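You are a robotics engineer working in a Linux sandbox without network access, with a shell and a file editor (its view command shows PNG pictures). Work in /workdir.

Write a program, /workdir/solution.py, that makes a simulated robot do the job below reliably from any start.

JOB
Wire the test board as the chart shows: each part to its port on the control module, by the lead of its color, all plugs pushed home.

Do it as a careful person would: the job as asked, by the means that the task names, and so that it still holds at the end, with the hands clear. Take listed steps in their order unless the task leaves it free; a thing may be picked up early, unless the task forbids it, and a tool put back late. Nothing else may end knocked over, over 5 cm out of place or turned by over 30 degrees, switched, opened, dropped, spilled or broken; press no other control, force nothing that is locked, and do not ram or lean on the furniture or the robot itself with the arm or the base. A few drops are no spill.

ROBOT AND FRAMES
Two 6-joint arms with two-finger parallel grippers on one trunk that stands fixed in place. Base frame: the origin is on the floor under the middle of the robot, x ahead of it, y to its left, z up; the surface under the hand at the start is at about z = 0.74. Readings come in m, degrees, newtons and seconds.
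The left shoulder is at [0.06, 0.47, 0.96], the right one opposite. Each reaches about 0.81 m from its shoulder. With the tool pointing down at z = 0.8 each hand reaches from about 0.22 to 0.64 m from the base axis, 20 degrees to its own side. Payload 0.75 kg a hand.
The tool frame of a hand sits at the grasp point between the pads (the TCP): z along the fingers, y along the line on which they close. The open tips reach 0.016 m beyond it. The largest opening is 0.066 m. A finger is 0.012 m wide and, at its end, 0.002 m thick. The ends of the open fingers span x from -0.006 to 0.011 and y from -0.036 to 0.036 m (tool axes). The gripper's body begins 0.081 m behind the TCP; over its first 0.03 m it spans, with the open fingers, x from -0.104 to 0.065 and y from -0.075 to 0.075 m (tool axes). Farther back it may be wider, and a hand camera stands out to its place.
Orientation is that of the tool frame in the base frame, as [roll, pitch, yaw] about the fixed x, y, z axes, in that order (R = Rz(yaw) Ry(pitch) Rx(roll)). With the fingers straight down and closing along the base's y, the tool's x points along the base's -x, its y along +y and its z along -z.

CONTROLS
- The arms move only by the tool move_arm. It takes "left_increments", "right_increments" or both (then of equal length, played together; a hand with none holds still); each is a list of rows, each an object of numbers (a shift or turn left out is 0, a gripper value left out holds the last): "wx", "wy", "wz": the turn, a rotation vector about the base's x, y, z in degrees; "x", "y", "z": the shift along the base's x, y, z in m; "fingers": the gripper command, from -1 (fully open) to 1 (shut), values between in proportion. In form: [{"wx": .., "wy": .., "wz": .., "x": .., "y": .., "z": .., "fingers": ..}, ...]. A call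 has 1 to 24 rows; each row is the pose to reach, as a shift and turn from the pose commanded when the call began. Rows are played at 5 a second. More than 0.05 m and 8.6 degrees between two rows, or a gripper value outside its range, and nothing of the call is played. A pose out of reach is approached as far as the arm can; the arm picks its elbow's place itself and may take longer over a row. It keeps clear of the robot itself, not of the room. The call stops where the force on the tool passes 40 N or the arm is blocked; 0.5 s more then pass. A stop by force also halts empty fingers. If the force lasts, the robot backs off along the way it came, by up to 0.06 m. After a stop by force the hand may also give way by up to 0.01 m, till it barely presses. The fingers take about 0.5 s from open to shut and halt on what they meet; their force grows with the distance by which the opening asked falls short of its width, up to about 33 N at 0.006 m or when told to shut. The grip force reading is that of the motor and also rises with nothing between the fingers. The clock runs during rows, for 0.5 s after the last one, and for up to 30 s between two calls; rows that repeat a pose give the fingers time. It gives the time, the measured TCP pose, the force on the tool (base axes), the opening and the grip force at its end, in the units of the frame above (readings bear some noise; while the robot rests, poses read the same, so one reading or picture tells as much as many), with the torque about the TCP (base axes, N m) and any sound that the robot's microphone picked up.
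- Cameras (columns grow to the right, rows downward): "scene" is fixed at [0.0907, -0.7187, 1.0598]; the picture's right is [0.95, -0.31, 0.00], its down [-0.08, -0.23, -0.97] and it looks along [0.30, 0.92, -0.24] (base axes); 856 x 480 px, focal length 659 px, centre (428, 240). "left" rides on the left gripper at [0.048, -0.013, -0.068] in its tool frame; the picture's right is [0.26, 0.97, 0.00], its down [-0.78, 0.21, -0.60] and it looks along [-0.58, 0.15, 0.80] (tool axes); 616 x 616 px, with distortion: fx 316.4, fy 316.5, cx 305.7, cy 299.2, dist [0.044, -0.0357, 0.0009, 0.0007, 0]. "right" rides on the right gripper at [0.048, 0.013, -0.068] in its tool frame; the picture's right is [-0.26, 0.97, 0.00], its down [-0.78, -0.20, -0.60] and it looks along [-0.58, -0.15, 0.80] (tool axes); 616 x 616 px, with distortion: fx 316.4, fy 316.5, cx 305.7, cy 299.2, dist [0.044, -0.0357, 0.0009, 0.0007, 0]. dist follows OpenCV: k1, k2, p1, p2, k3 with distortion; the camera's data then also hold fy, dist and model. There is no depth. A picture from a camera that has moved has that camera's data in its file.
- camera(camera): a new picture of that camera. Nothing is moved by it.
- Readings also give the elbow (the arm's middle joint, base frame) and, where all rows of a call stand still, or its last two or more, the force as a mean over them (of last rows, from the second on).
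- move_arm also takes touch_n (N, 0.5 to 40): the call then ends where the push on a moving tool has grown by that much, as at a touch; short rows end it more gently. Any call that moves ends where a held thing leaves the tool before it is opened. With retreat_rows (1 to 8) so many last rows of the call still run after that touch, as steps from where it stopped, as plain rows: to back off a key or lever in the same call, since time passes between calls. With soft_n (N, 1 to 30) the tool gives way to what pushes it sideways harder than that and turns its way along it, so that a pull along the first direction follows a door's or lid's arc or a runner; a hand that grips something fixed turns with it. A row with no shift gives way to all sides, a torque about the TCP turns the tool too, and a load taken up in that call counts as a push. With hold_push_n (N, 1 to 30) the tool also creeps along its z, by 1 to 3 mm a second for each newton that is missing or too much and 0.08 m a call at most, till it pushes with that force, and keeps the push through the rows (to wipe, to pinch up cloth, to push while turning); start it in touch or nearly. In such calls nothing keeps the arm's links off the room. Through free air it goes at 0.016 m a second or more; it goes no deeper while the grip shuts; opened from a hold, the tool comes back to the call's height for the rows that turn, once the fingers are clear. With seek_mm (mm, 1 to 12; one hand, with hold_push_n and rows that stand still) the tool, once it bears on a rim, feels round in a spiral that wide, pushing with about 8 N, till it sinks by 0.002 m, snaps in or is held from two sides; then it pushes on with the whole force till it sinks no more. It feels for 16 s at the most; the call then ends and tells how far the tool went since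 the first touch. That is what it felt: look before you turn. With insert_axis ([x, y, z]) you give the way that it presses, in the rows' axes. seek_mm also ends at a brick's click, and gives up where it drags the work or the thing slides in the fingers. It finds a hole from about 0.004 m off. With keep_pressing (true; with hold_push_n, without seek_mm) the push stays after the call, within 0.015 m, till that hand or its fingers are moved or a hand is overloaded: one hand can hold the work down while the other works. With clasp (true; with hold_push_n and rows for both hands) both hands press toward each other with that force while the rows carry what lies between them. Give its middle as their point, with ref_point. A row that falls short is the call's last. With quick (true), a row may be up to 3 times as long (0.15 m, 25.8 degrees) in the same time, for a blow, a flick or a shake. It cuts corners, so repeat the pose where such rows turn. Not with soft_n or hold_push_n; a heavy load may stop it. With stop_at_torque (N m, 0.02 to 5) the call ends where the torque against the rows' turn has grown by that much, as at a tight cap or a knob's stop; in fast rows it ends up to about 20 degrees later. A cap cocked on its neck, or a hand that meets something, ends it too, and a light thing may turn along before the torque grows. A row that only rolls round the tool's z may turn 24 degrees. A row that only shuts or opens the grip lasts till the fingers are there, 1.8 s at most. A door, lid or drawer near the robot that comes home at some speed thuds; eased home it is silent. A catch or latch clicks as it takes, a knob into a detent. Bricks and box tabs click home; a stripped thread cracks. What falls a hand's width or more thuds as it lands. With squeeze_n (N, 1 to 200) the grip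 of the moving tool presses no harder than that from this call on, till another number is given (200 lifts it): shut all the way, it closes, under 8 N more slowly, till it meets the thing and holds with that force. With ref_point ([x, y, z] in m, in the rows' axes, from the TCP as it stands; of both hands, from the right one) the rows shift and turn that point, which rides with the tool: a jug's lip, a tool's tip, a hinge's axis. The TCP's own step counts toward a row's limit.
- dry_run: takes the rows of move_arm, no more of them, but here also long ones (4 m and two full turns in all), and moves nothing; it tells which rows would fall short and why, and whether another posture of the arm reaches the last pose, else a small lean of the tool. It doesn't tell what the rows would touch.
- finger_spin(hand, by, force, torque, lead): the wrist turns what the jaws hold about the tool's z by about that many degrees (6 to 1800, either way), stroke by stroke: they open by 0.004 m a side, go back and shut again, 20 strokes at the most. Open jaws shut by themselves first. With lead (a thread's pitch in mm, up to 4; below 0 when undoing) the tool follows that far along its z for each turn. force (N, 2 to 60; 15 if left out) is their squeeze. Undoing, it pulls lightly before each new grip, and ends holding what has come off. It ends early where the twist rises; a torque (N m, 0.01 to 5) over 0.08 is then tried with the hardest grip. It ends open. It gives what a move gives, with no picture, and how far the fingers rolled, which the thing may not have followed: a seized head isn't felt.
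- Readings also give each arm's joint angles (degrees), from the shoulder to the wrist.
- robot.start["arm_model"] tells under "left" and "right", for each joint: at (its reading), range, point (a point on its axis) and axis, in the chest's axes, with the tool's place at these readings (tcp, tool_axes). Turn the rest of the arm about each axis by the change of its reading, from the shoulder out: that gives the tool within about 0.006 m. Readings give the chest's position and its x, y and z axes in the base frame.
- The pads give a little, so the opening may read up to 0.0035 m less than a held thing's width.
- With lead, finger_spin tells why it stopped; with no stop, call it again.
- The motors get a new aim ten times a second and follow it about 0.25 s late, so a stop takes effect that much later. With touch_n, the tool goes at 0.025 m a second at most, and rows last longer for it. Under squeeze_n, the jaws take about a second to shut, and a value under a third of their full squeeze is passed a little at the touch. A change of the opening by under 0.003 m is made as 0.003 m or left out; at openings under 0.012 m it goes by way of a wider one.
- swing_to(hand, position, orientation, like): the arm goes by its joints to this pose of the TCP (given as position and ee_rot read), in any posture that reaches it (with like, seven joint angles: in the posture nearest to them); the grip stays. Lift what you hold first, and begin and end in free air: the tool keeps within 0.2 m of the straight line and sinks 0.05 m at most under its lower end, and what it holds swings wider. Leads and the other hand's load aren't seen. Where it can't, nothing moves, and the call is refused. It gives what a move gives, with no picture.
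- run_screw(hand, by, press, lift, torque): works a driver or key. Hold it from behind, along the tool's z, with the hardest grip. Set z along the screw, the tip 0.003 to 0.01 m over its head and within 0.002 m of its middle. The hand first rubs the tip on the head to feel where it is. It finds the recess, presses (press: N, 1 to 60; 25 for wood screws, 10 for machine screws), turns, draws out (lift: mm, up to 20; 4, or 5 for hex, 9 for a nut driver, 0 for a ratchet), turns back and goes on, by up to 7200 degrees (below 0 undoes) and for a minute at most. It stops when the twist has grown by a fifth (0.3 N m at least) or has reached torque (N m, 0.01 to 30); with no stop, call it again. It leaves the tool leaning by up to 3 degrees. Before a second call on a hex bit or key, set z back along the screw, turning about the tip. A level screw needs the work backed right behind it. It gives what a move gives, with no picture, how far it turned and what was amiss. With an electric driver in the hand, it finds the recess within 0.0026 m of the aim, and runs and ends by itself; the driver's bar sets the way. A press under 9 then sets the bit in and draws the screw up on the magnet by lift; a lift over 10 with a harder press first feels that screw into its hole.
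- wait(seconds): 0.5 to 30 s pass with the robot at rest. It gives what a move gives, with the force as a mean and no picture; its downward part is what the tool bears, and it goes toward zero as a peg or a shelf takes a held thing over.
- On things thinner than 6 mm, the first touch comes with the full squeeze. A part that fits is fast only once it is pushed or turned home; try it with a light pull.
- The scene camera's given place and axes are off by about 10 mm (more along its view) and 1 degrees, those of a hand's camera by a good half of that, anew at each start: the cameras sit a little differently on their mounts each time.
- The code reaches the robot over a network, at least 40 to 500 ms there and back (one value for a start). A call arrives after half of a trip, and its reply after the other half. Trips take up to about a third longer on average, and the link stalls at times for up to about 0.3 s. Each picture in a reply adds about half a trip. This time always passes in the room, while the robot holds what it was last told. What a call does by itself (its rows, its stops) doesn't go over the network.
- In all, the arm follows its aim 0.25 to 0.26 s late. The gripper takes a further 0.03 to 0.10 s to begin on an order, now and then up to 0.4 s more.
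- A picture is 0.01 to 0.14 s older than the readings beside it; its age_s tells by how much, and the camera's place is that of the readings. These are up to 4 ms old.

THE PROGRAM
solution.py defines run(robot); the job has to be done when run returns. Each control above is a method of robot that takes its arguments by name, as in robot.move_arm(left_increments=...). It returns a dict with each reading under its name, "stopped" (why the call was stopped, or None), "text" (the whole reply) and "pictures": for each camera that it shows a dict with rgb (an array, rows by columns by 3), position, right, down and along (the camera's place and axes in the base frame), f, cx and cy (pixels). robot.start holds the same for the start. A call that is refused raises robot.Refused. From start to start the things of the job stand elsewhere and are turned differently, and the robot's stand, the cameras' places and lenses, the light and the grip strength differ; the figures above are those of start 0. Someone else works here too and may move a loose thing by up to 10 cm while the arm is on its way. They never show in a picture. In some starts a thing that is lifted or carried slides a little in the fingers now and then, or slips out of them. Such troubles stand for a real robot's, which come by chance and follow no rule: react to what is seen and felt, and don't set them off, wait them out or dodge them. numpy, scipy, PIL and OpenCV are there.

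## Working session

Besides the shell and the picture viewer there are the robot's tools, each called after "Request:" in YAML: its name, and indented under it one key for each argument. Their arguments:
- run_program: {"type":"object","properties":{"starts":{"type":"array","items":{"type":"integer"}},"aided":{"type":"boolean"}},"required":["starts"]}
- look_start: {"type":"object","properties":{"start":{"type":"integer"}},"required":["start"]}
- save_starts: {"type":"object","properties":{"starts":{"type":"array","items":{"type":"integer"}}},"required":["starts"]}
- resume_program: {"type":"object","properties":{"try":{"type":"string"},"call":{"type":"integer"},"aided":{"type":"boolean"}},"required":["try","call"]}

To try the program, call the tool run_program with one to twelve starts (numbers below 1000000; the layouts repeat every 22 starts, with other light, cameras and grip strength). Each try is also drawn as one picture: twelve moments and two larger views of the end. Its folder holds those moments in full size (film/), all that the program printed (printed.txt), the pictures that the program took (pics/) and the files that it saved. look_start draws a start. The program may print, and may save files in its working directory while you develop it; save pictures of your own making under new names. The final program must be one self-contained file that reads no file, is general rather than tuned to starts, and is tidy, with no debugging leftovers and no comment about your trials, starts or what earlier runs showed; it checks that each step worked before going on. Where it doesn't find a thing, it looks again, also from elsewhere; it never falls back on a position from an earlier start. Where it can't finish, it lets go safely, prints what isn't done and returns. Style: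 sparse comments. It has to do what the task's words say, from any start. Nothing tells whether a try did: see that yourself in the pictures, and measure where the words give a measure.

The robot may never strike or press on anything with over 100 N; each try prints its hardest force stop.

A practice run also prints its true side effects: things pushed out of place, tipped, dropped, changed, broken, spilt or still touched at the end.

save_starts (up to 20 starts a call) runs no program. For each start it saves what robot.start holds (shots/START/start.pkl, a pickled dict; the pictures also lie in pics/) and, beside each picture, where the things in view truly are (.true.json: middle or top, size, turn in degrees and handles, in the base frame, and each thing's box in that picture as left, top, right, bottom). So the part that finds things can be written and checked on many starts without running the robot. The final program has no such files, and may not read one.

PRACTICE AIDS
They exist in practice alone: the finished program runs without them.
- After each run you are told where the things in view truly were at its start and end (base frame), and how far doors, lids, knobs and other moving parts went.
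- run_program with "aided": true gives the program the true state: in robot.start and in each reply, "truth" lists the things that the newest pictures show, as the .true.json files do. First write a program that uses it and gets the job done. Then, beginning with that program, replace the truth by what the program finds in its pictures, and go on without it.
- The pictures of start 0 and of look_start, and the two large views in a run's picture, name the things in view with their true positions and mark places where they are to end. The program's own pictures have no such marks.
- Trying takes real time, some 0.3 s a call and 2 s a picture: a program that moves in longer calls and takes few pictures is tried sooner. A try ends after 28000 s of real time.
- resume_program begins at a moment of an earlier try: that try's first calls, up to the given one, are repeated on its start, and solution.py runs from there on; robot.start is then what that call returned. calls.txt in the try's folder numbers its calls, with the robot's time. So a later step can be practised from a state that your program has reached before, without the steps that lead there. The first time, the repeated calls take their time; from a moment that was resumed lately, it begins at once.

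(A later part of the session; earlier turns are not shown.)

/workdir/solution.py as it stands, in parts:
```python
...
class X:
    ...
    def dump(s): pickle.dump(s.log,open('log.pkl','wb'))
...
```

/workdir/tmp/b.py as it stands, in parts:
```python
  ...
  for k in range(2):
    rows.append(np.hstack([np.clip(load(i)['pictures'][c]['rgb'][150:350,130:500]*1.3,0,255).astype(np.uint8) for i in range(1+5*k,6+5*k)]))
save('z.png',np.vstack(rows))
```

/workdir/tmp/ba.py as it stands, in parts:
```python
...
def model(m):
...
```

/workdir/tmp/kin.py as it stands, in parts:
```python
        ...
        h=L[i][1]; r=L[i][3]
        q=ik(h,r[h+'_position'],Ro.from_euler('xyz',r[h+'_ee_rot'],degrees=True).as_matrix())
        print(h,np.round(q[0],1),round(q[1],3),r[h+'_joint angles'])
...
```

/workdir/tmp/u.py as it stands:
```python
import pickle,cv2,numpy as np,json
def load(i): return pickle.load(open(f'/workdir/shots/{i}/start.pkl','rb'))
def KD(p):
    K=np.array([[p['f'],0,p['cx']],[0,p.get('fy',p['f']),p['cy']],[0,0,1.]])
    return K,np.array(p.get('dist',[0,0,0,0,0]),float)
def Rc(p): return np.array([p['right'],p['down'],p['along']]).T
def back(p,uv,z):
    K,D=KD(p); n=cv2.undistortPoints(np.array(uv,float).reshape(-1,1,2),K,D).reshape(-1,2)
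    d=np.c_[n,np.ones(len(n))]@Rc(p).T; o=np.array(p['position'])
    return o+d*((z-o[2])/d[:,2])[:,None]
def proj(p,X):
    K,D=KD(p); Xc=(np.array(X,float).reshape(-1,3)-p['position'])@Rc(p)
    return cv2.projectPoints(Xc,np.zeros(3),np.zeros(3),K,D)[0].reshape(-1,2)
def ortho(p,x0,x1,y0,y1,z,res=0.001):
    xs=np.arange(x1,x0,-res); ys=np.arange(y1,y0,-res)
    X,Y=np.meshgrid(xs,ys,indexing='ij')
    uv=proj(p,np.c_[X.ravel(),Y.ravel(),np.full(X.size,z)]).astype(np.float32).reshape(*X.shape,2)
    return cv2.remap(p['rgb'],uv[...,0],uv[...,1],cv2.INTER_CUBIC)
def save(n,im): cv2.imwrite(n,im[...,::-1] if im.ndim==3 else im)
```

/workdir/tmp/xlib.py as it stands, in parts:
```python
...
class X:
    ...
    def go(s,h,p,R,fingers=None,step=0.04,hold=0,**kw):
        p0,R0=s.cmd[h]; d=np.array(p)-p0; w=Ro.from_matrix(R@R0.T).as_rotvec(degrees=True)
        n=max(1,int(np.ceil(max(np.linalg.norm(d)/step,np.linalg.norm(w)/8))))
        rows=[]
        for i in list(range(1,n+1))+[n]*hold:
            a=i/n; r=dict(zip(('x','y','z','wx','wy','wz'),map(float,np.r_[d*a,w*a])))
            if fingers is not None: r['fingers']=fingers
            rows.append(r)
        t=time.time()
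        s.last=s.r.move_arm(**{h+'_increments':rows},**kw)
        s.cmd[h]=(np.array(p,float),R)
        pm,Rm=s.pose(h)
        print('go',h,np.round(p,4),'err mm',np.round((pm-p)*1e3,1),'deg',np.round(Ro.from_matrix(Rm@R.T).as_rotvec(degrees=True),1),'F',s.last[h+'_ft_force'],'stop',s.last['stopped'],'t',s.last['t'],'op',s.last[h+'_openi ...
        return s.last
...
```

View /workdir/tmp/z.png

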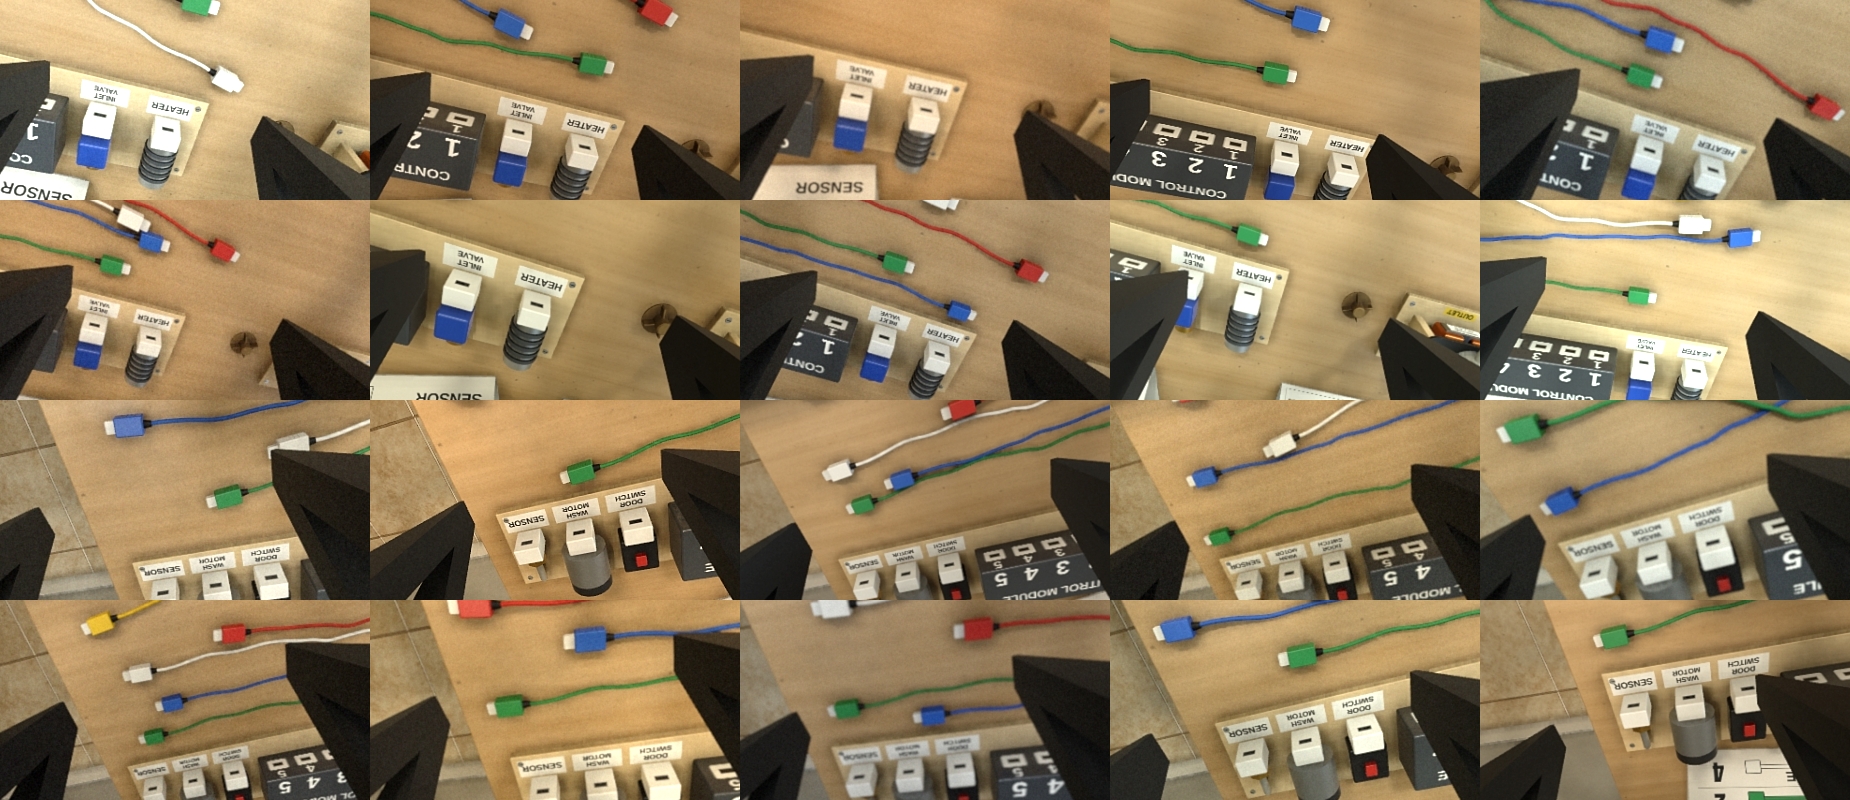

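```bash
mkdir -p /workdir/src; cd /workdir/src; cat > a_geom.py <<'E'
import itertools

import cv2
import numpy as np
from scipy.ndimage import gaussian_filter1d, map_coordinates
from scipy.optimize import least_squares
from scipy.spatial.transform import Rotation

MM = 0.001
DEG = np.pi / 180
TABLE = 0.74


# ---------------------------------------------------------------- poses

def pose(R=np.eye(3), p=(0, 0, 0)):
    T = np.eye(4)
    T[:3, :3], T[:3, 3] = R, p
    return T


def shift(x=0.0, y=0.0, z=0.0):
    return pose(p=(x, y, z))


def turn(axis, angle):
    return pose(Rotation.from_euler(axis, angle).as_matrix())


def twist(v):
    return pose(Rotation.from_rotvec(v[:3]).as_matrix(), v[3:])


def untwist(T):
    return np.r_[Rotation.from_matrix(T[:3, :3]).as_rotvec(), T[:3, 3]]


def inv(T):
    return pose(T[:3, :3].T, -T[:3, :3].T @ T[:3, 3])


def apply(T, X):
    return np.asarray(X, float) @ T[:3, :3].T + T[:3, 3]


def gap(A, B):
    """Turn and shift from pose B to pose A, in the axes that both are given in."""
    return np.r_[Rotation.from_matrix(A[:3, :3] @ B[:3, :3].T).as_rotvec(), A[:3, 3] - B[:3, 3]]


def moved(T, v):
    return pose(Rotation.from_rotvec(v[:3]).as_matrix() @ T[:3, :3], T[:3, 3] + v[3:])


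def heading(T):
    return np.arctan2(T[1, 0], T[0, 0])


def wrap(a):
    return (a + np.pi) % (2 * np.pi) - np.pi


def norm(v):
    return float(np.linalg.norm(v))


def flat(x, y, z, yaw):
    return shift(x, y, z) @ turn("z", yaw)


def tilted(tilt):
    """The tool pointing down and leaning forward, its camera behind it."""
    return turn("y", np.pi - tilt)


# ---------------------------------------------------------------- arm kinematics

SHOULDER = {"left": np.array([0.06, 0.47, 0.96]), "right": np.array([0.06, -0.47, 0.96])}
UPPER, FORE, HAND = 0.3059, 0.3, 0.2


def forward(side, q):
    return (pose(p=SHOULDER[side]) @ turn("z", q[0]) @ turn("y", q[1]) @ shift(z=UPPER)
            @ turn("y", q[2] - np.pi / 2) @ shift(FORE) @ turn("x", q[3]) @ turn("y", q[4])
            @ turn("x", q[5]) @ shift(HAND) @ turn("y", np.pi / 2))


def inverse(side, T):
    d = T[:3, 3] - HAND * T[:3, 2] - SHOULDER[side]
    reach = np.clip(norm(d), 0.05, UPPER + FORE - 1e-5)
    lean = np.arctan2(np.hypot(d[0], d[1]), d[2]) - np.arccos(
        (UPPER ** 2 + reach ** 2 - FORE ** 2) / (2 * UPPER * reach))
    bend = np.arccos((reach ** 2 - UPPER ** 2 - FORE ** 2) / (2 * UPPER * FORE))
    yaw = np.arctan2(d[1], d[0])
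    M = inv(turn("z", yaw) @ turn("y", lean + bend - np.pi / 2)) @ T @ turn("y", -np.pi / 2)
    roll, pitch = np.arctan2(M[1, 0], -M[2, 0]), np.arccos(np.clip(M[0, 0], -1, 1))
    N = inv(turn("x", roll) @ turn("y", pitch)) @ M
    return np.array([yaw, lean, bend, roll, pitch, np.arctan2(N[2, 1], N[1, 1])])


def jacobian(side, q):
    T = forward(side, q)
    return np.array([gap(forward(side, q + 1e-5 * e), T) / 1e-5 for e in np.eye(6)]).T

E
cat > b_edges.py <<'E'

# ---------------------------------------------------------------- pictures and edge fitting

class View:
    """One picture. T is the camera's pose in the room, as well as it is known."""

    def __init__(self, picture, gains=(1, 1, 1)):
        self.rgb = picture["rgb"].astype(np.float32) * np.float32(gains)
        self.size = np.array(self.rgb.shape[1::-1])
        self.focal = np.array([picture["f"], picture.get("fy", picture["f"])])
        self.centre = np.array([picture["cx"], picture["cy"]])
        self.dist = np.array(picture.get("dist", np.zeros(5)), float)
        axes = np.array([picture["right"], picture["down"], picture["along"]]).T
        self.T = pose(Rotation.from_matrix(axes).as_matrix(), picture["position"])
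        self.blocked = np.zeros(self.rgb.shape[:2], np.uint8)

    def pixels(self, X):
        """Pixels of points given in the camera's frame."""
        n = np.clip(X[..., :2] / np.maximum(X[..., 2:], 1e-3), -1.25, 1.25)
        x, y = n[..., 0], n[..., 1]
        k1, k2, p1, p2 = self.dist[:4]
        r = x * x + y * y
        gain = 1 + k1 * r + k2 * r * r
        n = np.stack([x * gain + 2 * p1 * x * y + p2 * (r + 2 * x * x),
                      y * gain + p1 * (r + 2 * y * y) + 2 * p2 * x * y], -1)
        return n * self.focal + self.centre

    def rays(self, pixels):
        K = np.array([[self.focal[0], 0, self.centre[0]], [0, self.focal[1], self.centre[1]], [0, 0, 1]])
        n = cv2.undistortPoints(np.array(pixels, float).reshape(-1, 1, 2), K, self.dist).reshape(-1, 2)
        return np.c_[n, np.ones(len(n))]

    def on_level(self, pixels, z):
        d = self.rays(pixels) @ self.T[:3, :3].T
        return self.T[:3, 3] + d * ((z - self.T[2, 3]) / np.minimum(d[:, 2:], -1e-3))

    def sees(self, pixels, margin=4):
        inside = np.all((pixels > margin) & (pixels < self.size - 1 - margin), -1)
        return inside & (nearest(self.blocked, pixels) == 0)

    def hull(self, X, grow=0):
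        """Mask of the convex body with these corners (camera frame)."""
        mask = np.zeros(self.rgb.shape[:2], np.uint8)
        outline = cv2.convexHull(np.round(self.pixels(X)).astype(np.int32))
        cv2.fillConvexPoly(mask, outline, 1)
        if grow:
            cv2.polylines(mask, [outline], True, 1, 2 * grow)
        return mask


def nearest(image, pixels):
    u = np.clip(np.round(pixels[..., 0]).astype(int), 0, image.shape[1] - 1)
    v = np.clip(np.round(pixels[..., 1]).astype(int), 0, image.shape[0] - 1)
    return image[v, u]


def sample(image, pixels):
    return map_coordinates(image, [pixels[..., 1], pixels[..., 0]], order=1, mode="nearest")


def edge(a, b, bright, trim=1.0, step=1.5, swell=0.0, weight=1.0, group=0):
    """Points on an edge from a to b (mm), as rows: place, direction, way to the bright side, ..."""
    a, b = np.array(a, float), np.array(b, float)
    along = (b - a) / norm(b - a)
    length = norm(b - a) - 2 * trim
    return [np.r_[(a + along * (trim + s)) * MM, along, bright, swell * MM, weight, group]
            for s in np.linspace(0, length, max(2, int(length / step) + 1))]


def project_edges(view, edges, T):
    """Pixels and unit normals (toward the bright side) of model edges, and which are in view."""
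    X = apply(T, edges[:, :3])
    u = view.pixels(X)
    along = view.pixels(X + 1e-4 * edges[:, 3:6] @ T[:3, :3].T) - u
    n = along[:, ::-1] * [-1, 1] / (np.linalg.norm(along, axis=1, keepdims=True) + 1e-12)
    bright = view.pixels(X + 1e-4 * edges[:, 6:9] @ T[:3, :3].T) - u
    n *= np.where((bright * n).sum(1) < 0, -1, 1)[:, None]
    u = u - n * (edges[:, 9] * view.focal[0] / np.linalg.norm(X, axis=1)
                 * (1 + ((X[:, :2] * n).sum(1) / X[:, 2]) ** 2) ** 0.5
                 * np.linalg.norm(X, axis=1) / X[:, 2])[:, None]
    return u, n, (X[:, 2] > 0.02) & view.sees(u)


def find_edges(image, u, n, radius, contrast):
    """Offset of the steepest rise along each normal, and whether it is a clear one."""
    s = np.arange(-radius - 2.5, radius + 2.51, 0.5)
    line = u[:, None] + n[:, None] * s[:, None]
    side = (n[:, ::-1] * [-1, 1])[:, None]
    profile = sum(sample(image, line + k * side) for k in (-1, 0, 1)) / 3
    rise = 2 * gaussian_filter1d(profile, 1.6, axis=1, order=1, mode="nearest")[:, 4:-4]
    s, rows = s[4:-4], np.arange(len(u))
    peak = np.zeros(rise.shape, bool)
    peak[:, 1:-1] = (rise[:, 1:-1] >= rise[:, :-2]) & (rise[:, 1:-1] >= rise[:, 2:])
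    j = np.clip((rise * peak * np.exp(-0.7 * (s / radius) ** 2)).argmax(1), 1, len(s) - 2)
    a, b, c = rise[rows, j - 1], rise[rows, j], rise[rows, j + 1]
    offset = s[j] + 0.25 * np.clip((a - c) / np.minimum(a - 2 * b + c, -1e-9), -2, 2)
    return offset, peak[rows, j] & (b > contrast)


def slide_edges(view, image, edges, T, radius, cap):
    """The pose, turned about the camera, at which the model's edges lie best on the picture's."""
    u, n, seen = project_edges(view, edges, T)
    if seen.sum() < 5:
        return T
    u, n, weight = u[seen], n[seen], edges[seen, 10]
    soft = cv2.GaussianBlur(image, (0, 0), 1.5)
    slope = np.dstack(np.gradient(soft)[::-1]) * (view.blocked == 0)[..., None]
    steps = np.arange(-radius, radius + 1, 1 if radius < 12 else 2)
    shifts = np.array(list(itertools.product(steps, steps)), float)
    rise = np.clip((nearest(slope, u[None] + shifts[:, None]) * n).sum(-1), -cap, cap)
    score = rise @ weight * (1 - 0.15 * (shifts ** 2).sum(1) / radius ** 2)
    middle = np.average(u, 0, weight)
    a, b = (r / norm(r) for r in view.rays([middle, middle + shifts[score.argmax()]]))
    return twist(np.r_[np.cross(a, b), 0, 0, 0]) @ T


class Fit:
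    """Pose T of an edge model in the camera's frame, fitted to a picture.

    The prior pose holds to within `spread` (turns about `pivot` and shifts, in the model's axes).
    """

    def __init__(self, view, image, model, prior, spread, radii, contrast, start=None, pivot=(0, 0, 0)):
        self.T = prior if start is None else start
        self.share, self.count, self.info = 0.0, 0, np.zeros((6, 6))
        self.edges, self.good = np.zeros((0, 12)), np.zeros(0, bool)
        to_pivot = pose(p=pivot)
        stiffness = np.diag(1 / np.asarray(spread, float) ** 2)
        for radius in radii:
            edges = model(self.T)
            u, n, seen = project_edges(view, edges, self.T)
            if seen.sum() < 6:
                self.share, self.count = 0.0, 0
                return
            edges, u, n = edges[seen], u[seen], n[seen]
            offset, clear = find_edges(image, u, n, radius, contrast)
            frame = self.T @ to_pivot
            X = edges[:, :3] - pivot
            base = view.pixels(apply(frame, X))
            J = np.array([((view.pixels(apply(frame @ twist(1e-6 * e), X)) - base) * n).sum(1)
                          for e in np.eye(6)]).T / 1e-6
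            away = untwist(inv(prior @ to_pivot) @ frame)
            step = np.zeros(6)
            scale = max(0.5, radius / 4)
            for k in (3, 2, 1.5, 1, 1, 1):
                error = offset - J @ step
                weight = clear * edges[:, 10] / (1 + (error / (k * scale)) ** 2) ** 2 / (2 * scale) ** 2
                self.info = J.T @ (J * weight[:, None])
                step = np.linalg.solve(self.info + stiffness, J.T @ (weight * offset) - stiffness @ away)
            self.T = frame @ twist(step) @ inv(to_pivot)
            self.edges, self.good = edges, clear & (np.abs(offset - J @ step) < 1.0)
            self.count = int(self.good.sum())
            self.share = float(np.average(self.good, weights=edges[:, 10]))

    def share_of(self, group):
        """How many of a group's points were found, and how many are in view."""
        mine = self.edges[:, 11] == group
        return int(self.good[mine].sum()), int(mine.sum())

E
cd ../tmp; cat > fing.py <<'E'
exec(open('../src/a_geom.py').read()+open('../src/b_edges.py').read())
from u import load,save
import pickle
def tool(s,c): return pose(Rotation.from_euler('xyz',s[c+'_ee_rot'],degrees=True).as_matrix(),s[c+'_position'])
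s=load(0)
for c in ('left','right'):
    T=tool(s,c); q=inverse(c,T); print(np.round(q/DEG,1),np.abs(forward(c,q)-T).max())
def fmodel(v,g):
    a,b,th,sa,sb,so,sc=v; E=[]
    for s in (1,-1):
        E+=edge([-a,s*g,16],[-a-sa*30,s*g,-14],[0,-s,0],1.5,group=0)
        E+=edge([-a,s*g,16],[b,s*g,16],[0,-s,1],1.5,1,group=1)
        E+=edge([b,s*(g+th),16],[b+sb*25,s*(g+th+so*25),-9],[1,0,1],2,group=2)
    return np.array(E)
data=[(load(i),c,load(i)['pictures'][c]) for i in range(24) for c in ('left','right')]
L=pickle.load(open('/workdir/runs/005_start0/log.pkl','rb'))
data+=[(L[i][3],'left',L[i][2]['pictures']['left']) for i in (0,)]
v=np.array([5,5,2,.1,.1,.5,0.])
V=[]
for s,c,p in data:
    w=View(p); w.img=np.log(w.rgb.mean(2)+15)*60; w.M0=inv(w.T)@tool(s,c); w.g=s[c+'_opening']*500; w.c=c; V.append(w)
ims=[]
for w in (V[0],V[1],V[2],V[3],V[-1],V[5]):
    im=np.clip(w.rgb*1.5,0,255).astype(np.uint8); u,n,ok=project_edges(w,fmodel(v,w.g),w.M0)
    for q in u: cv2.circle(im,tuple(np.round(q).astype(int)),1,(0,255,0),-1)
    ims.append(im[150:480])
save('z.png',np.vstack([np.hstack(ims[:3]),np.hstack(ims[3:])]))
E
python3 fing.py
```

```text
[-13.4  18.4  70.7   0.1  91.8 -13.3] 1.214306433183765e-16
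[54.2 38.2 51.5  0.  91.2 54. ] 3.3306690738754696e-16
```

View /workdir/tmp/z.png

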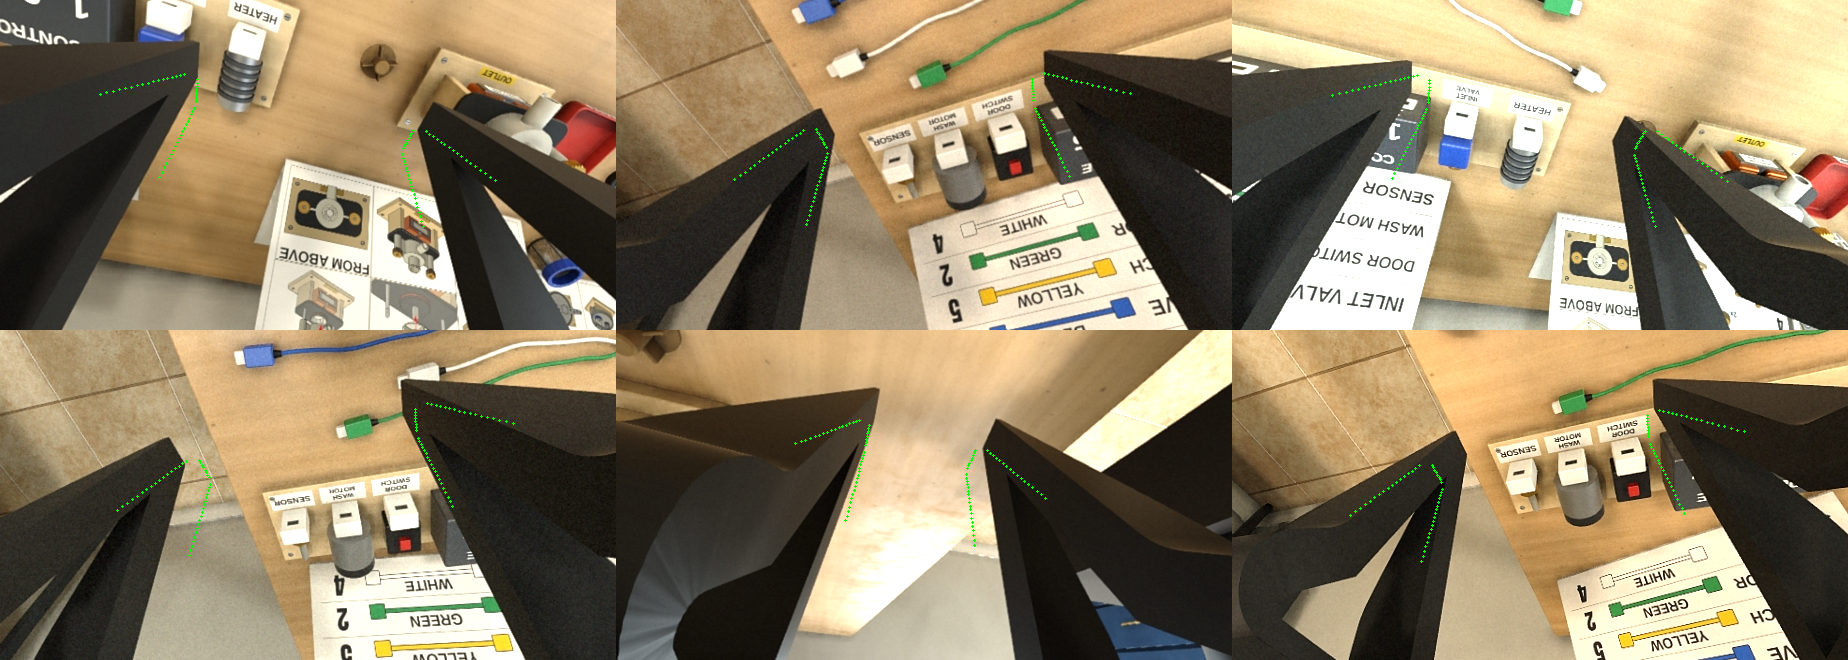

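```bash
cd /workdir/tmp; cat > fing.py <<'E'
exec(open('../src/a_geom.py').read()+open('../src/b_edges.py').read())
from u import load,save
import pickle
np.set_printoptions(suppress=True,precision=2,linewidth=160)
def tool(s,c): return pose(Rotation.from_euler('xyz',s[c+'_ee_rot'],degrees=True).as_matrix(),s[c+'_position'])
def fmodel(v,g):
    E=[]
    for s,k in ((1,0),(-1,1)):
        a,b,th,sa,sb,so,dg,z=v[8*k:8*k+8]; gg=g+dg
        def e(p,q,br,n,grp):
            p,q=np.array(p,float),np.array(q,float); d=(q-p)/norm(q-p)
            return [np.r_[(p+(q-p)*t)*MM,d,br,0,1,grp] for t in np.linspace(.12,.88,n)]
        E+=e([-a,s*gg,z],[-a-sa*30,s*gg,z-30],[0,-s,0],20,0)
        E+=e([-a,s*gg,z],[b,s*gg,z],[0,-s,1],10,1)
        E+=e([b,s*(gg+th),z],[b+sb*25,s*(gg+th+so*25),z-25],[1,0,1],20,2)
    return np.array(E)
data=[(load(i),c,load(i)['pictures'][c]) for i in range(24) for c in ('left','right')]
L=pickle.load(open('/workdir/runs/005_start0/log.pkl','rb'))
v0=np.array([2,10,2,.05,.3,.5,0.,16]*2); v=v0.copy()
V=[]
for s,c,p in data+[(L[0][3],'left',L[0][2]['pictures']['left'])]:
    w=View(p); w.img=np.log(w.rgb.mean(2)+15)*60; w.M0=inv(w.T)@tool(s,c); w.g=s[c+'_opening']*500; w.c=c; V.append(w)
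SP=[.4*DEG]*3+[.003]*3
for it in range(10):
    H=np.diag(1/np.array([5,5,1,.3,.3,.3,.3,.3]*2)**2); b=H@(v0-v)
    for w in V:
        E=fmodel(v,w.g); piv=inv(w.M0)[:3,3]
        if it in(0,2,4): w.M=slide_edges(w,w.img,E,w.M0,40,6)
        f=Fit(w,w.img,lambda T:E,w.M0,SP,(16,8,4) if it<5 else (3,2),3,start=w.M,pivot=piv); w.M=f.T; w.f=f
        u,n,ok=project_edges(w,E,w.M); off,cl=find_edges(w.img,u,n,12 if it<4 else 3,3)
        Jv=np.array([((project_edges(w,fmodel(v+1e-4*e,w.g),w.M)[0]-u)*n).sum(1)/1e-4 for e in np.eye(16)]).T
        P=pose(p=piv); Jp=np.array([((project_edges(w,E,w.M@P@twist(1e-6*e)@inv(P))[0]-u)*n).sum(1)/1e-6 for e in np.eye(6)]).T
        away=untwist(inv(w.M0@P)@w.M@P); w.away=away
        sc=4 if it<4 else .7
        W=cl/(1+(off/sc)**2)/sc**2; S=np.diag(1/np.array(SP)**2)
        Hp=Jp.T@(Jp*W[:,None])+S; Hvp=Jv.T@(Jp*W[:,None]); bp=Jp.T@(W*off)-S@away
        H+=Jv.T@(Jv*W[:,None])-Hvp@np.linalg.solve(Hp,Hvp.T); b+=Jv.T@(W*off)-Hvp@np.linalg.solve(Hp,bp)
    v=v+np.linalg.solve(H,b); print(it,v,np.mean([w.f.share for w in V]))
print(np.sqrt(np.diag(np.linalg.inv(H))))
A=np.array([np.r_[w.away[:3]/DEG,w.away[3:]*1e3] for w in V]); print(A.mean(0),A.std(0)); print(A[0],A[-1],A[1]); print(np.array([w.f.share for w in V]))
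for c in ('left','right'): print(c,np.mean([untwist(inv(w.M0)) for w in V if w.c==c],0)*1000)
ims=[]
for w in (V[0],V[1],V[2],V[3],V[-1],V[5]):
    im=np.clip(w.rgb*1.5,0,255).astype(np.uint8); u,n,ok=project_edges(w,fmodel(v,w.g),w.M)
    for q in u: cv2.circle(im,tuple(np.round(q).astype(int)),1,(0,255,0),-1)
    ims.append(im[150:400])
save('z.png',np.vstack([np.hstack(ims[:3]),np.hstack(ims[3:])]))
E
python3 fing.py
```

```text
0 [ 1.14  9.34  1.48  0.15  0.22  0.54 -0.14 16.11  1.01  9.87  0.54  0.15  0.22  0.47  0.15 15.86] 0.3624489795918367
1 [ 0.23  9.51  2.02  0.18  0.23  0.38 -0.22 16.21  0.13 10.11  0.55  0.18  0.25  0.28  0.1  15.77] 0.6073469387755102
2 [ 0.1   9.35  2.19  0.18  0.22  0.38 -0.27 16.19  0.13 10.    0.49  0.18  0.25  0.28 -0.02 15.86] 0.7783673469387755
3 [ 0.01  9.49  2.14  0.18  0.22  0.37 -0.26 16.17  0.04 10.09  0.49  0.19  0.24  0.3  -0.01 15.84] 0.7999999999999999
4 [ 0.3   9.76  0.41  0.18  0.23  0.34 -0.21 16.23  0.3  10.12 -0.64  0.19  0.23  0.33  0.05 15.98] 0.7771428571428571
5 [ 0.34  9.94 -0.29  0.18  0.23  0.33 -0.21 16.2   0.3  10.19 -1.02  0.19  0.23  0.34  0.05 16.  ] 0.7987755102040817
6 [ 0.34 10.03 -0.61  0.18  0.23  0.33 -0.21 16.19  0.29 10.19 -1.11  0.19  0.23  0.34  0.04 16.01] 0.8038775510204081
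7 [ 0.33 10.06 -0.73  0.18  0.23  0.33 -0.22 16.19  0.29 10.19 -1.13  0.19  0.23  0.34  0.04 16.01] 0.8040816326530612
8 [ 0.34 10.06 -0.75  0.18  0.23  0.33 -0.22 16.18  0.29 10.19 -1.15  0.19  0.23  0.34  0.04 16.01] 0.8040816326530611
9 [ 0.34 10.05 -0.75  0.18  0.24  0.33 -0.22 16.18  0.29 10.2  -1.18  0.19  0.23  0.35  0.03 16.01] 0.8048979591836735
[0.49 0.48 0.36 0.   0.01 0.02 0.23 0.27 0.49 0.48 0.34 0.   0.01 0.02 0.23 0.27]
[ 0.    0.03  0.03  0.08 -0.47  0.28] [0.36 0.19 0.38 3.59 3.45 3.9 ]
[-0.42  0.19  0.08  5.04 -0.2  -1.65] [-0.51  0.03  0.59  6.74  0.84 -2.79] [ 0.41  0.23 -0.44 -0.01  4.43  1.48]
[0.76 0.95 0.94 0.86 0.92 0.73 0.89 0.48 0.94 0.99 0.75 0.95 0.91 0.91 0.38 0.97 0.78 0.89 0.56 0.44 0.94 0.73 0.61 0.9  0.91 0.99 0.89 0.53 0.71 0.82 0.96
 0.8  0.91 0.88 0.78 0.58 1.   0.49 0.95 0.86 0.94 0.99 0.72 1.   0.8  0.89 1.   0.17 0.69]
left [-543.9  -418.78 1264.29   47.65  -12.58  -67.26]
right [-448.43 -582.85 1759.17   47.64   12.65  -67.24]
```

View /workdir/tmp/z.png

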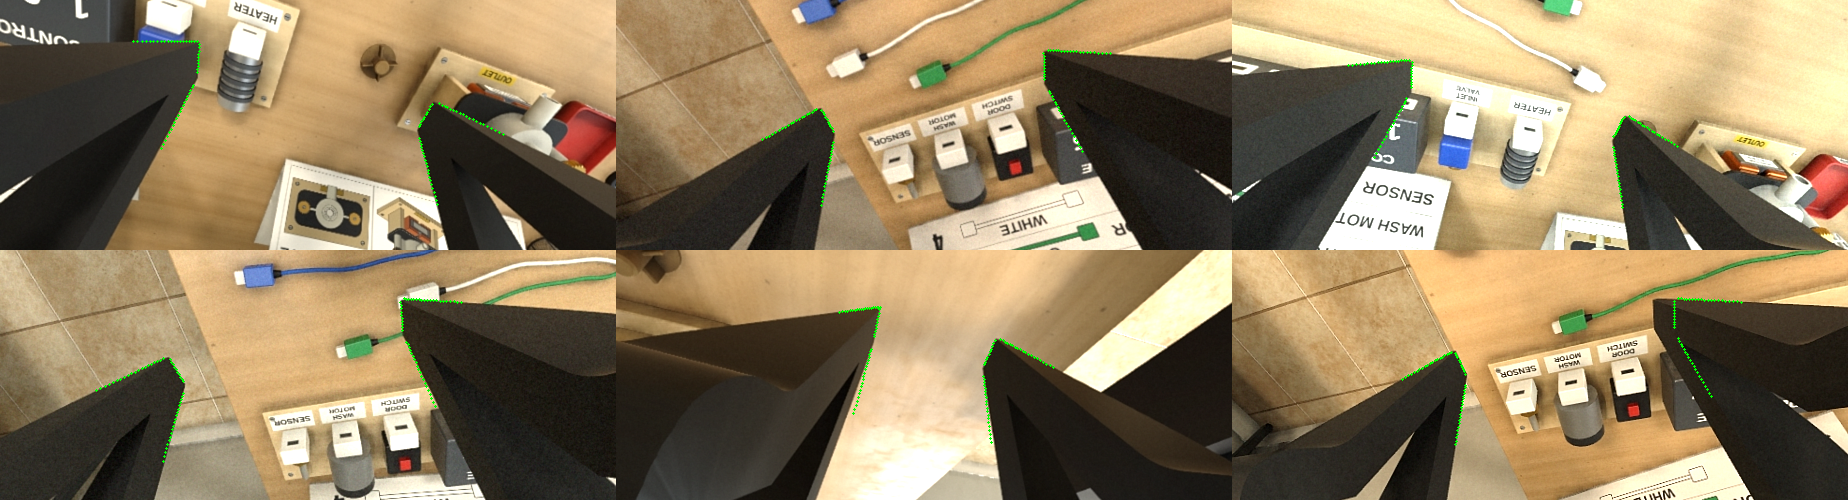

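```bash
cd /workdir
cat src/a_geom.py > solution.py; cat >> solution.py <<'E'
import pickle
def run(robot):
    log=[]
    for side,p in (('left',(.44,.12,.82)),('right',(.44,-.08,.82))):
        rd=lambda r:pose(Rotation.from_euler('xyz',r[side+'_ee_rot'],degrees=True).as_matrix(),r[side+'_position'])
        st={'cmd':rd(robot.start)}
        def play(Ts,tag,**kw):
            rows=[dict(zip(('wx','wy','wz','x','y','z'),map(float,gap(T,st['cmd'])/np.r_[[DEG]*3,1,1,1]))) for T in Ts]
            r=getattr(robot,'move_arm')(**{side+'_increments':rows},**kw); st['cmd']=Ts[-1]
            log.append((side,tag,Ts[-1],rd(r),r[side+'_ft_force'],r[side+'_ft_torque'],r[side+'_joint angles']))
        def go(T,tag,hold=0):
            g=gap(T,st['cmd']); n=int(max(norm(g[3:])/.04,norm(g[:3])/(7*DEG)))+1
            play([moved(st['cmd'],g*(i+1)/n) for i in range(n)]+[T]*hold,tag)
        T0=shift(*p)@tilted(25*DEG); go(T0,'home',2); q0=inverse(side,T0)
        for j in range(6):
            for a in (.4,.8,1.2,1.6,2,1.6,1.2,.8,.4,0,-.4,-.8,-1.2,-1.6,-2,-1,0):
                go(forward(side,q0+np.eye(6)[j]*a*DEG),('j',j,a))
        for k in range(6):
            go(moved(T0,np.r_[np.random.randn(3)*.03,np.random.randn(3)*.008]),'away'); go(T0,'back',0); go(T0,'rest',4)
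            play([forward(side,q0+np.array([1,1,1.5,2,2,2])*a*DEG) for a in (1.2,1.2,-1,-1,.8,.8,-.65,-.65,.5,.5,-.4,-.4,.3,.3,-.2,-.2,0,0)],'dither')
        go(shift(.3,p[1]*3,.95)@tilted(0),'park')
    pickle.dump(log,open('log.pkl','wb'))
E
```

```text
(no output)
```

Request:
run_program:
  starts: [1,2]

```text
start 1: the program crashed; ended at 100 s after 107 calls; force stops 0; side effects: none; picture: runs/006_start1/film.png
truly, at the start (base frame, m): yellow lead middle [0.324, 0.208, 0.743]; yellow plug middle [0.344, 0.412, 0.748], turned -4.0 degrees; yellow plug middle [0.29, 0.005, 0.748], turned 168.0 degrees; red lead middle [0.309, 0.049, 0.745]; red plug middle [0.291, 0.253, 0.748], turned 12.0 degrees; red plug middle [0.302, -0.157, 0.748], turned 176.0 degrees; white lead middle [0.433, 0.205, 0.743]; white plug middle [0.486, 0.403, 0.748], turned -14.0 degrees; white plug middle [0.412, 0.004, 0.748], turned -176.0 degrees; blue lead middle [0.379, 0.054, 0.743]; blue plug middle [0.406, 0.258, 0.748], turned -6.0 degrees; blue plug middle [0.359, -0.151, 0.748], turned 173.0 degrees; green lead middle [0.429, 0.139, 0.745]; green plug middle [0.413, 0.345, 0.748], turned 1.0 degrees; green plug middle [0.454, -0.065, 0.748], turned -174.0 degrees; thumb nut middle [0.56, 0.591, 0.864], turned -90.0 degrees
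truly, at the end (base frame, m): yellow lead middle [0.324, 0.208, 0.743]; yellow plug middle [0.344, 0.412, 0.748], turned -4.0 degrees; yellow plug middle [0.29, 0.005, 0.748], turned 168.0 degrees; red lead middle [0.309, 0.049, 0.745]; red plug middle [0.291, 0.253, 0.748], turned 12.0 degrees; red plug middle [0.302, -0.157, 0.748], turned 176.0 degrees; white lead middle [0.433, 0.205, 0.743]; white plug middle [0.486, 0.403, 0.748], turned -14.0 degrees; white plug middle [0.412, 0.004, 0.748], turned -176.0 degrees; blue lead middle [0.379, 0.054, 0.743]; blue plug middle [0.406, 0.258, 0.748], turned -6.0 degrees; blue plug middle [0.359, -0.151, 0.748], turned 173.0 degrees; green lead middle [0.429, 0.139, 0.745]; green plug middle [0.413, 0.345, 0.748], turned 1.0 degrees; green plug middle [0.454, -0.065, 0.748], turned -174.0 degrees; wiring chart middle [0.772, 0.046, 0.873], turned -93.0 degrees
Traceback (most recent call last):
  File "solution.py", line 124, in run
    play([forward(side,q0+np.array([1,1,1.5,2,2,2])*a*DEG) for a in (1.2,1.2,-1,-1,.8,.8,-.65,-.65,.5,.5,-.4,-.4,.3,.3,-.2,-.2,0,0)],'dither')
    ~~~~^^^^^^^^^^^^^^^^^^^^^^^^^^^^^^^^^^^^^^^^^^^^^^^^^^^^^^^^^^^^^^^^^^^^^^^^^^^^^^^^^^^^^^^^^^^^^^^^^^^^^^^^^^^^^^^^^^^^^^^^^^^^^^^^^^^^^^
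  File "solution.py", line 113, in play
    r=getattr(robot,'move_arm')(**{side+'_increments':rows},**kw); st['cmd']=Ts[-1]
Refused: row 3 steps farther than a row can; nothing moved

start 2: the program crashed; ended at 86 s after 107 calls; force stops 0; side effects: none; picture: runs/006_start2/film.png
truly, at the start (base frame, m): yellow lead middle [0.248, 0.015, 0.743]; yellow plug middle [0.232, 0.22, 0.748], turned 5.0 degrees; yellow plug middle [0.267, -0.19, 0.748], turned -172.0 degrees; red lead middle [0.296, 0.124, 0.743]; red plug middle [0.346, 0.324, 0.748], turned -10.0 degrees; red plug middle [0.272, -0.079, 0.748], turned -176.0 degrees; white lead middle [0.321, 0.119, 0.745]; white plug middle [0.28, 0.321, 0.748], turned 10.0 degrees; white plug middle [0.338, -0.085, 0.748], turned 177.0 degrees; blue lead middle [0.362, -0.017, 0.743]; blue plug middle [0.396, 0.186, 0.748], turned -10.0 degrees; blue plug middle [0.324, -0.219, 0.748], turned 168.0 degrees; green lead middle [0.427, 0.076, 0.743]; green plug middle [0.412, 0.282, 0.748], turned 4.0 degrees; green plug middle [0.441, -0.129, 0.748], turned -176.0 degrees; scaled impeller middle [0.495, 0.45, 0.752], turned -70.0 degrees
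truly, at the end (base frame, m): yellow lead middle [0.248, 0.015, 0.743]; yellow plug middle [0.232, 0.22, 0.748], turned 5.0 degrees; yellow plug middle [0.267, -0.19, 0.748], turned -172.0 degrees; red lead middle [0.296, 0.124, 0.743]; red plug middle [0.346, 0.324, 0.748], turned -10.0 degrees; red plug middle [0.272, -0.079, 0.748], turned -176.0 degrees; white lead middle [0.321, 0.119, 0.745]; white plug middle [0.28, 0.321, 0.748], turned 10.0 degrees; white plug middle [0.338, -0.085, 0.748], turned 177.0 degrees; blue lead middle [0.362, -0.017, 0.743]; blue plug middle [0.396, 0.186, 0.748], turned -10.0 degrees; blue plug middle [0.324, -0.219, 0.748], turned 168.0 degrees; green lead middle [0.427, 0.076, 0.743]; green plug middle [0.412, 0.282, 0.748], turned 4.0 degrees; green plug middle [0.441, -0.129, 0.748], turned -176.0 degrees; scaled impeller middle [0.495, 0.45, 0.752], turned -70.0 degrees
Traceback (most recent call last):
  File "solution.py", line 124, in run
    play([forward(side,q0+np.array([1,1,1.5,2,2,2])*a*DEG) for a in (1.2,1.2,-1,-1,.8,.8,-.65,-.65,.5,.5,-.4,-.4,.3,.3,-.2,-.2,0,0)],'dither')
    ~~~~^^^^^^^^^^^^^^^^^^^^^^^^^^^^^^^^^^^^^^^^^^^^^^^^^^^^^^^^^^^^^^^^^^^^^^^^^^^^^^^^^^^^^^^^^^^^^^^^^^^^^^^^^^^^^^^^^^^^^^^^^^^^^^^^^^^^^^
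  File "solution.py", line 113, in play
    r=getattr(robot,'move_arm')(**{side+'_increments':rows},**kw); st['cmd']=Ts[-1]
Refused: row 3 steps farther than a row can; nothing moved
```

```bash
cd /workdir; sed -i 's/np.array(\[1,1,1.5,2,2,2\])\*a\*DEG/np.array([1,1,-1.5,1.5,1.5,-1.5])*a*DEG/' solution.py
```

```text
(no output)
```

Request:
run_program:
  starts: [1,2]
  aided: true

```text
start 1: the program ran to its end; ended at 289 s after 256 calls; force stops 0; side effects: none; picture: runs/007_start1/film.png
truly, at the start (base frame, m): yellow lead middle [0.324, 0.208, 0.743]; yellow plug middle [0.344, 0.412, 0.748], turned -4.0 degrees; yellow plug middle [0.29, 0.005, 0.748], turned 168.0 degrees; red lead middle [0.309, 0.049, 0.745]; red plug middle [0.291, 0.253, 0.748], turned 12.0 degrees; red plug middle [0.302, -0.157, 0.748], turned 176.0 degrees; white lead middle [0.433, 0.205, 0.743]; white plug middle [0.486, 0.403, 0.748], turned -14.0 degrees; white plug middle [0.412, 0.004, 0.748], turned -176.0 degrees; blue lead middle [0.379, 0.054, 0.743]; blue plug middle [0.406, 0.258, 0.748], turned -6.0 degrees; blue plug middle [0.359, -0.151, 0.748], turned 173.0 degrees; green lead middle [0.429, 0.139, 0.745]; green plug middle [0.413, 0.345, 0.748], turned 1.0 degrees; green plug middle [0.454, -0.065, 0.748], turned -174.0 degrees; thumb nut middle [0.56, 0.591, 0.864], turned -90.0 degrees
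truly, at the end (base frame, m): yellow lead middle [0.324, 0.208, 0.743]; yellow plug middle [0.344, 0.412, 0.748], turned -4.0 degrees; yellow plug middle [0.29, 0.005, 0.748], turned 168.0 degrees; red lead middle [0.309, 0.049, 0.745]; red plug middle [0.291, 0.253, 0.748], turned 12.0 degrees; red plug middle [0.302, -0.157, 0.748], turned 176.0 degrees; white lead middle [0.433, 0.205, 0.743]; white plug middle [0.486, 0.403, 0.748], turned -14.0 degrees; white plug middle [0.412, 0.004, 0.748], turned -176.0 degrees; blue lead middle [0.379, 0.054, 0.743]; blue plug middle [0.406, 0.258, 0.748], turned -6.0 degrees; blue plug middle [0.359, -0.151, 0.748], turned 173.0 degrees; green lead middle [0.429, 0.139, 0.745]; green plug middle [0.413, 0.345, 0.748], turned 1.0 degrees; green plug middle [0.454, -0.065, 0.748], turned -174.0 degrees; scaled impeller middle [0.545, 0.5, 0.752], turned -70.0 degrees

start 2: the program ran to its end; ended at 258 s after 256 calls; force stops 0; side effects: none; picture: runs/007_start2/film.png
truly, at the start (base frame, m): yellow lead middle [0.248, 0.015, 0.743]; yellow plug middle [0.232, 0.22, 0.748], turned 5.0 degrees; yellow plug middle [0.267, -0.19, 0.748], turned -172.0 degrees; red lead middle [0.296, 0.124, 0.743]; red plug middle [0.346, 0.324, 0.748], turned -10.0 degrees; red plug middle [0.272, -0.079, 0.748], turned -176.0 degrees; white lead middle [0.321, 0.119, 0.745]; white plug middle [0.28, 0.321, 0.748], turned 10.0 degrees; white plug middle [0.338, -0.085, 0.748], turned 177.0 degrees; blue lead middle [0.362, -0.017, 0.743]; blue plug middle [0.396, 0.186, 0.748], turned -10.0 degrees; blue plug middle [0.324, -0.219, 0.748], turned 168.0 degrees; green lead middle [0.427, 0.076, 0.743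]; green plug middle [0.412, 0.282, 0.748], turned 4.0 degrees; green plug middle [0.441, -0.129, 0.748], turned -176.0 degrees; scaled impeller middle [0.495, 0.45, 0.752], turned -70.0 degrees
truly, at the end (base frame, m): yellow lead middle [0.248, 0.015, 0.743]; yellow plug middle [0.232, 0.22, 0.748], turned 5.0 degrees; yellow plug middle [0.267, -0.19, 0.748], turned -172.0 degrees; red lead middle [0.296, 0.124, 0.743]; red plug middle [0.346, 0.324, 0.748], turned -10.0 degrees; red plug middle [0.272, -0.079, 0.748], turned -176.0 degrees; white lead middle [0.321, 0.119, 0.745]; white plug middle [0.28, 0.321, 0.748], turned 10.0 degrees; white plug middle [0.338, -0.085, 0.748], turned 177.0 degrees; blue lead middle [0.362, -0.017, 0.743]; blue plug middle [0.396, 0.186, 0.748], turned -10.0 degrees; blue plug middle [0.324, -0.219, 0.748], turned 168.0 degrees; green lead middle [0.427, 0.076, 0.743]; green plug middle [0.412, 0.282, 0.748], turned 4.0 degrees; green plug middle [0.441, -0.129, 0.748], turned -176.0 degrees; thumb nut middle [0.51, 0.541, 0.864], turned -90.0 degrees
```

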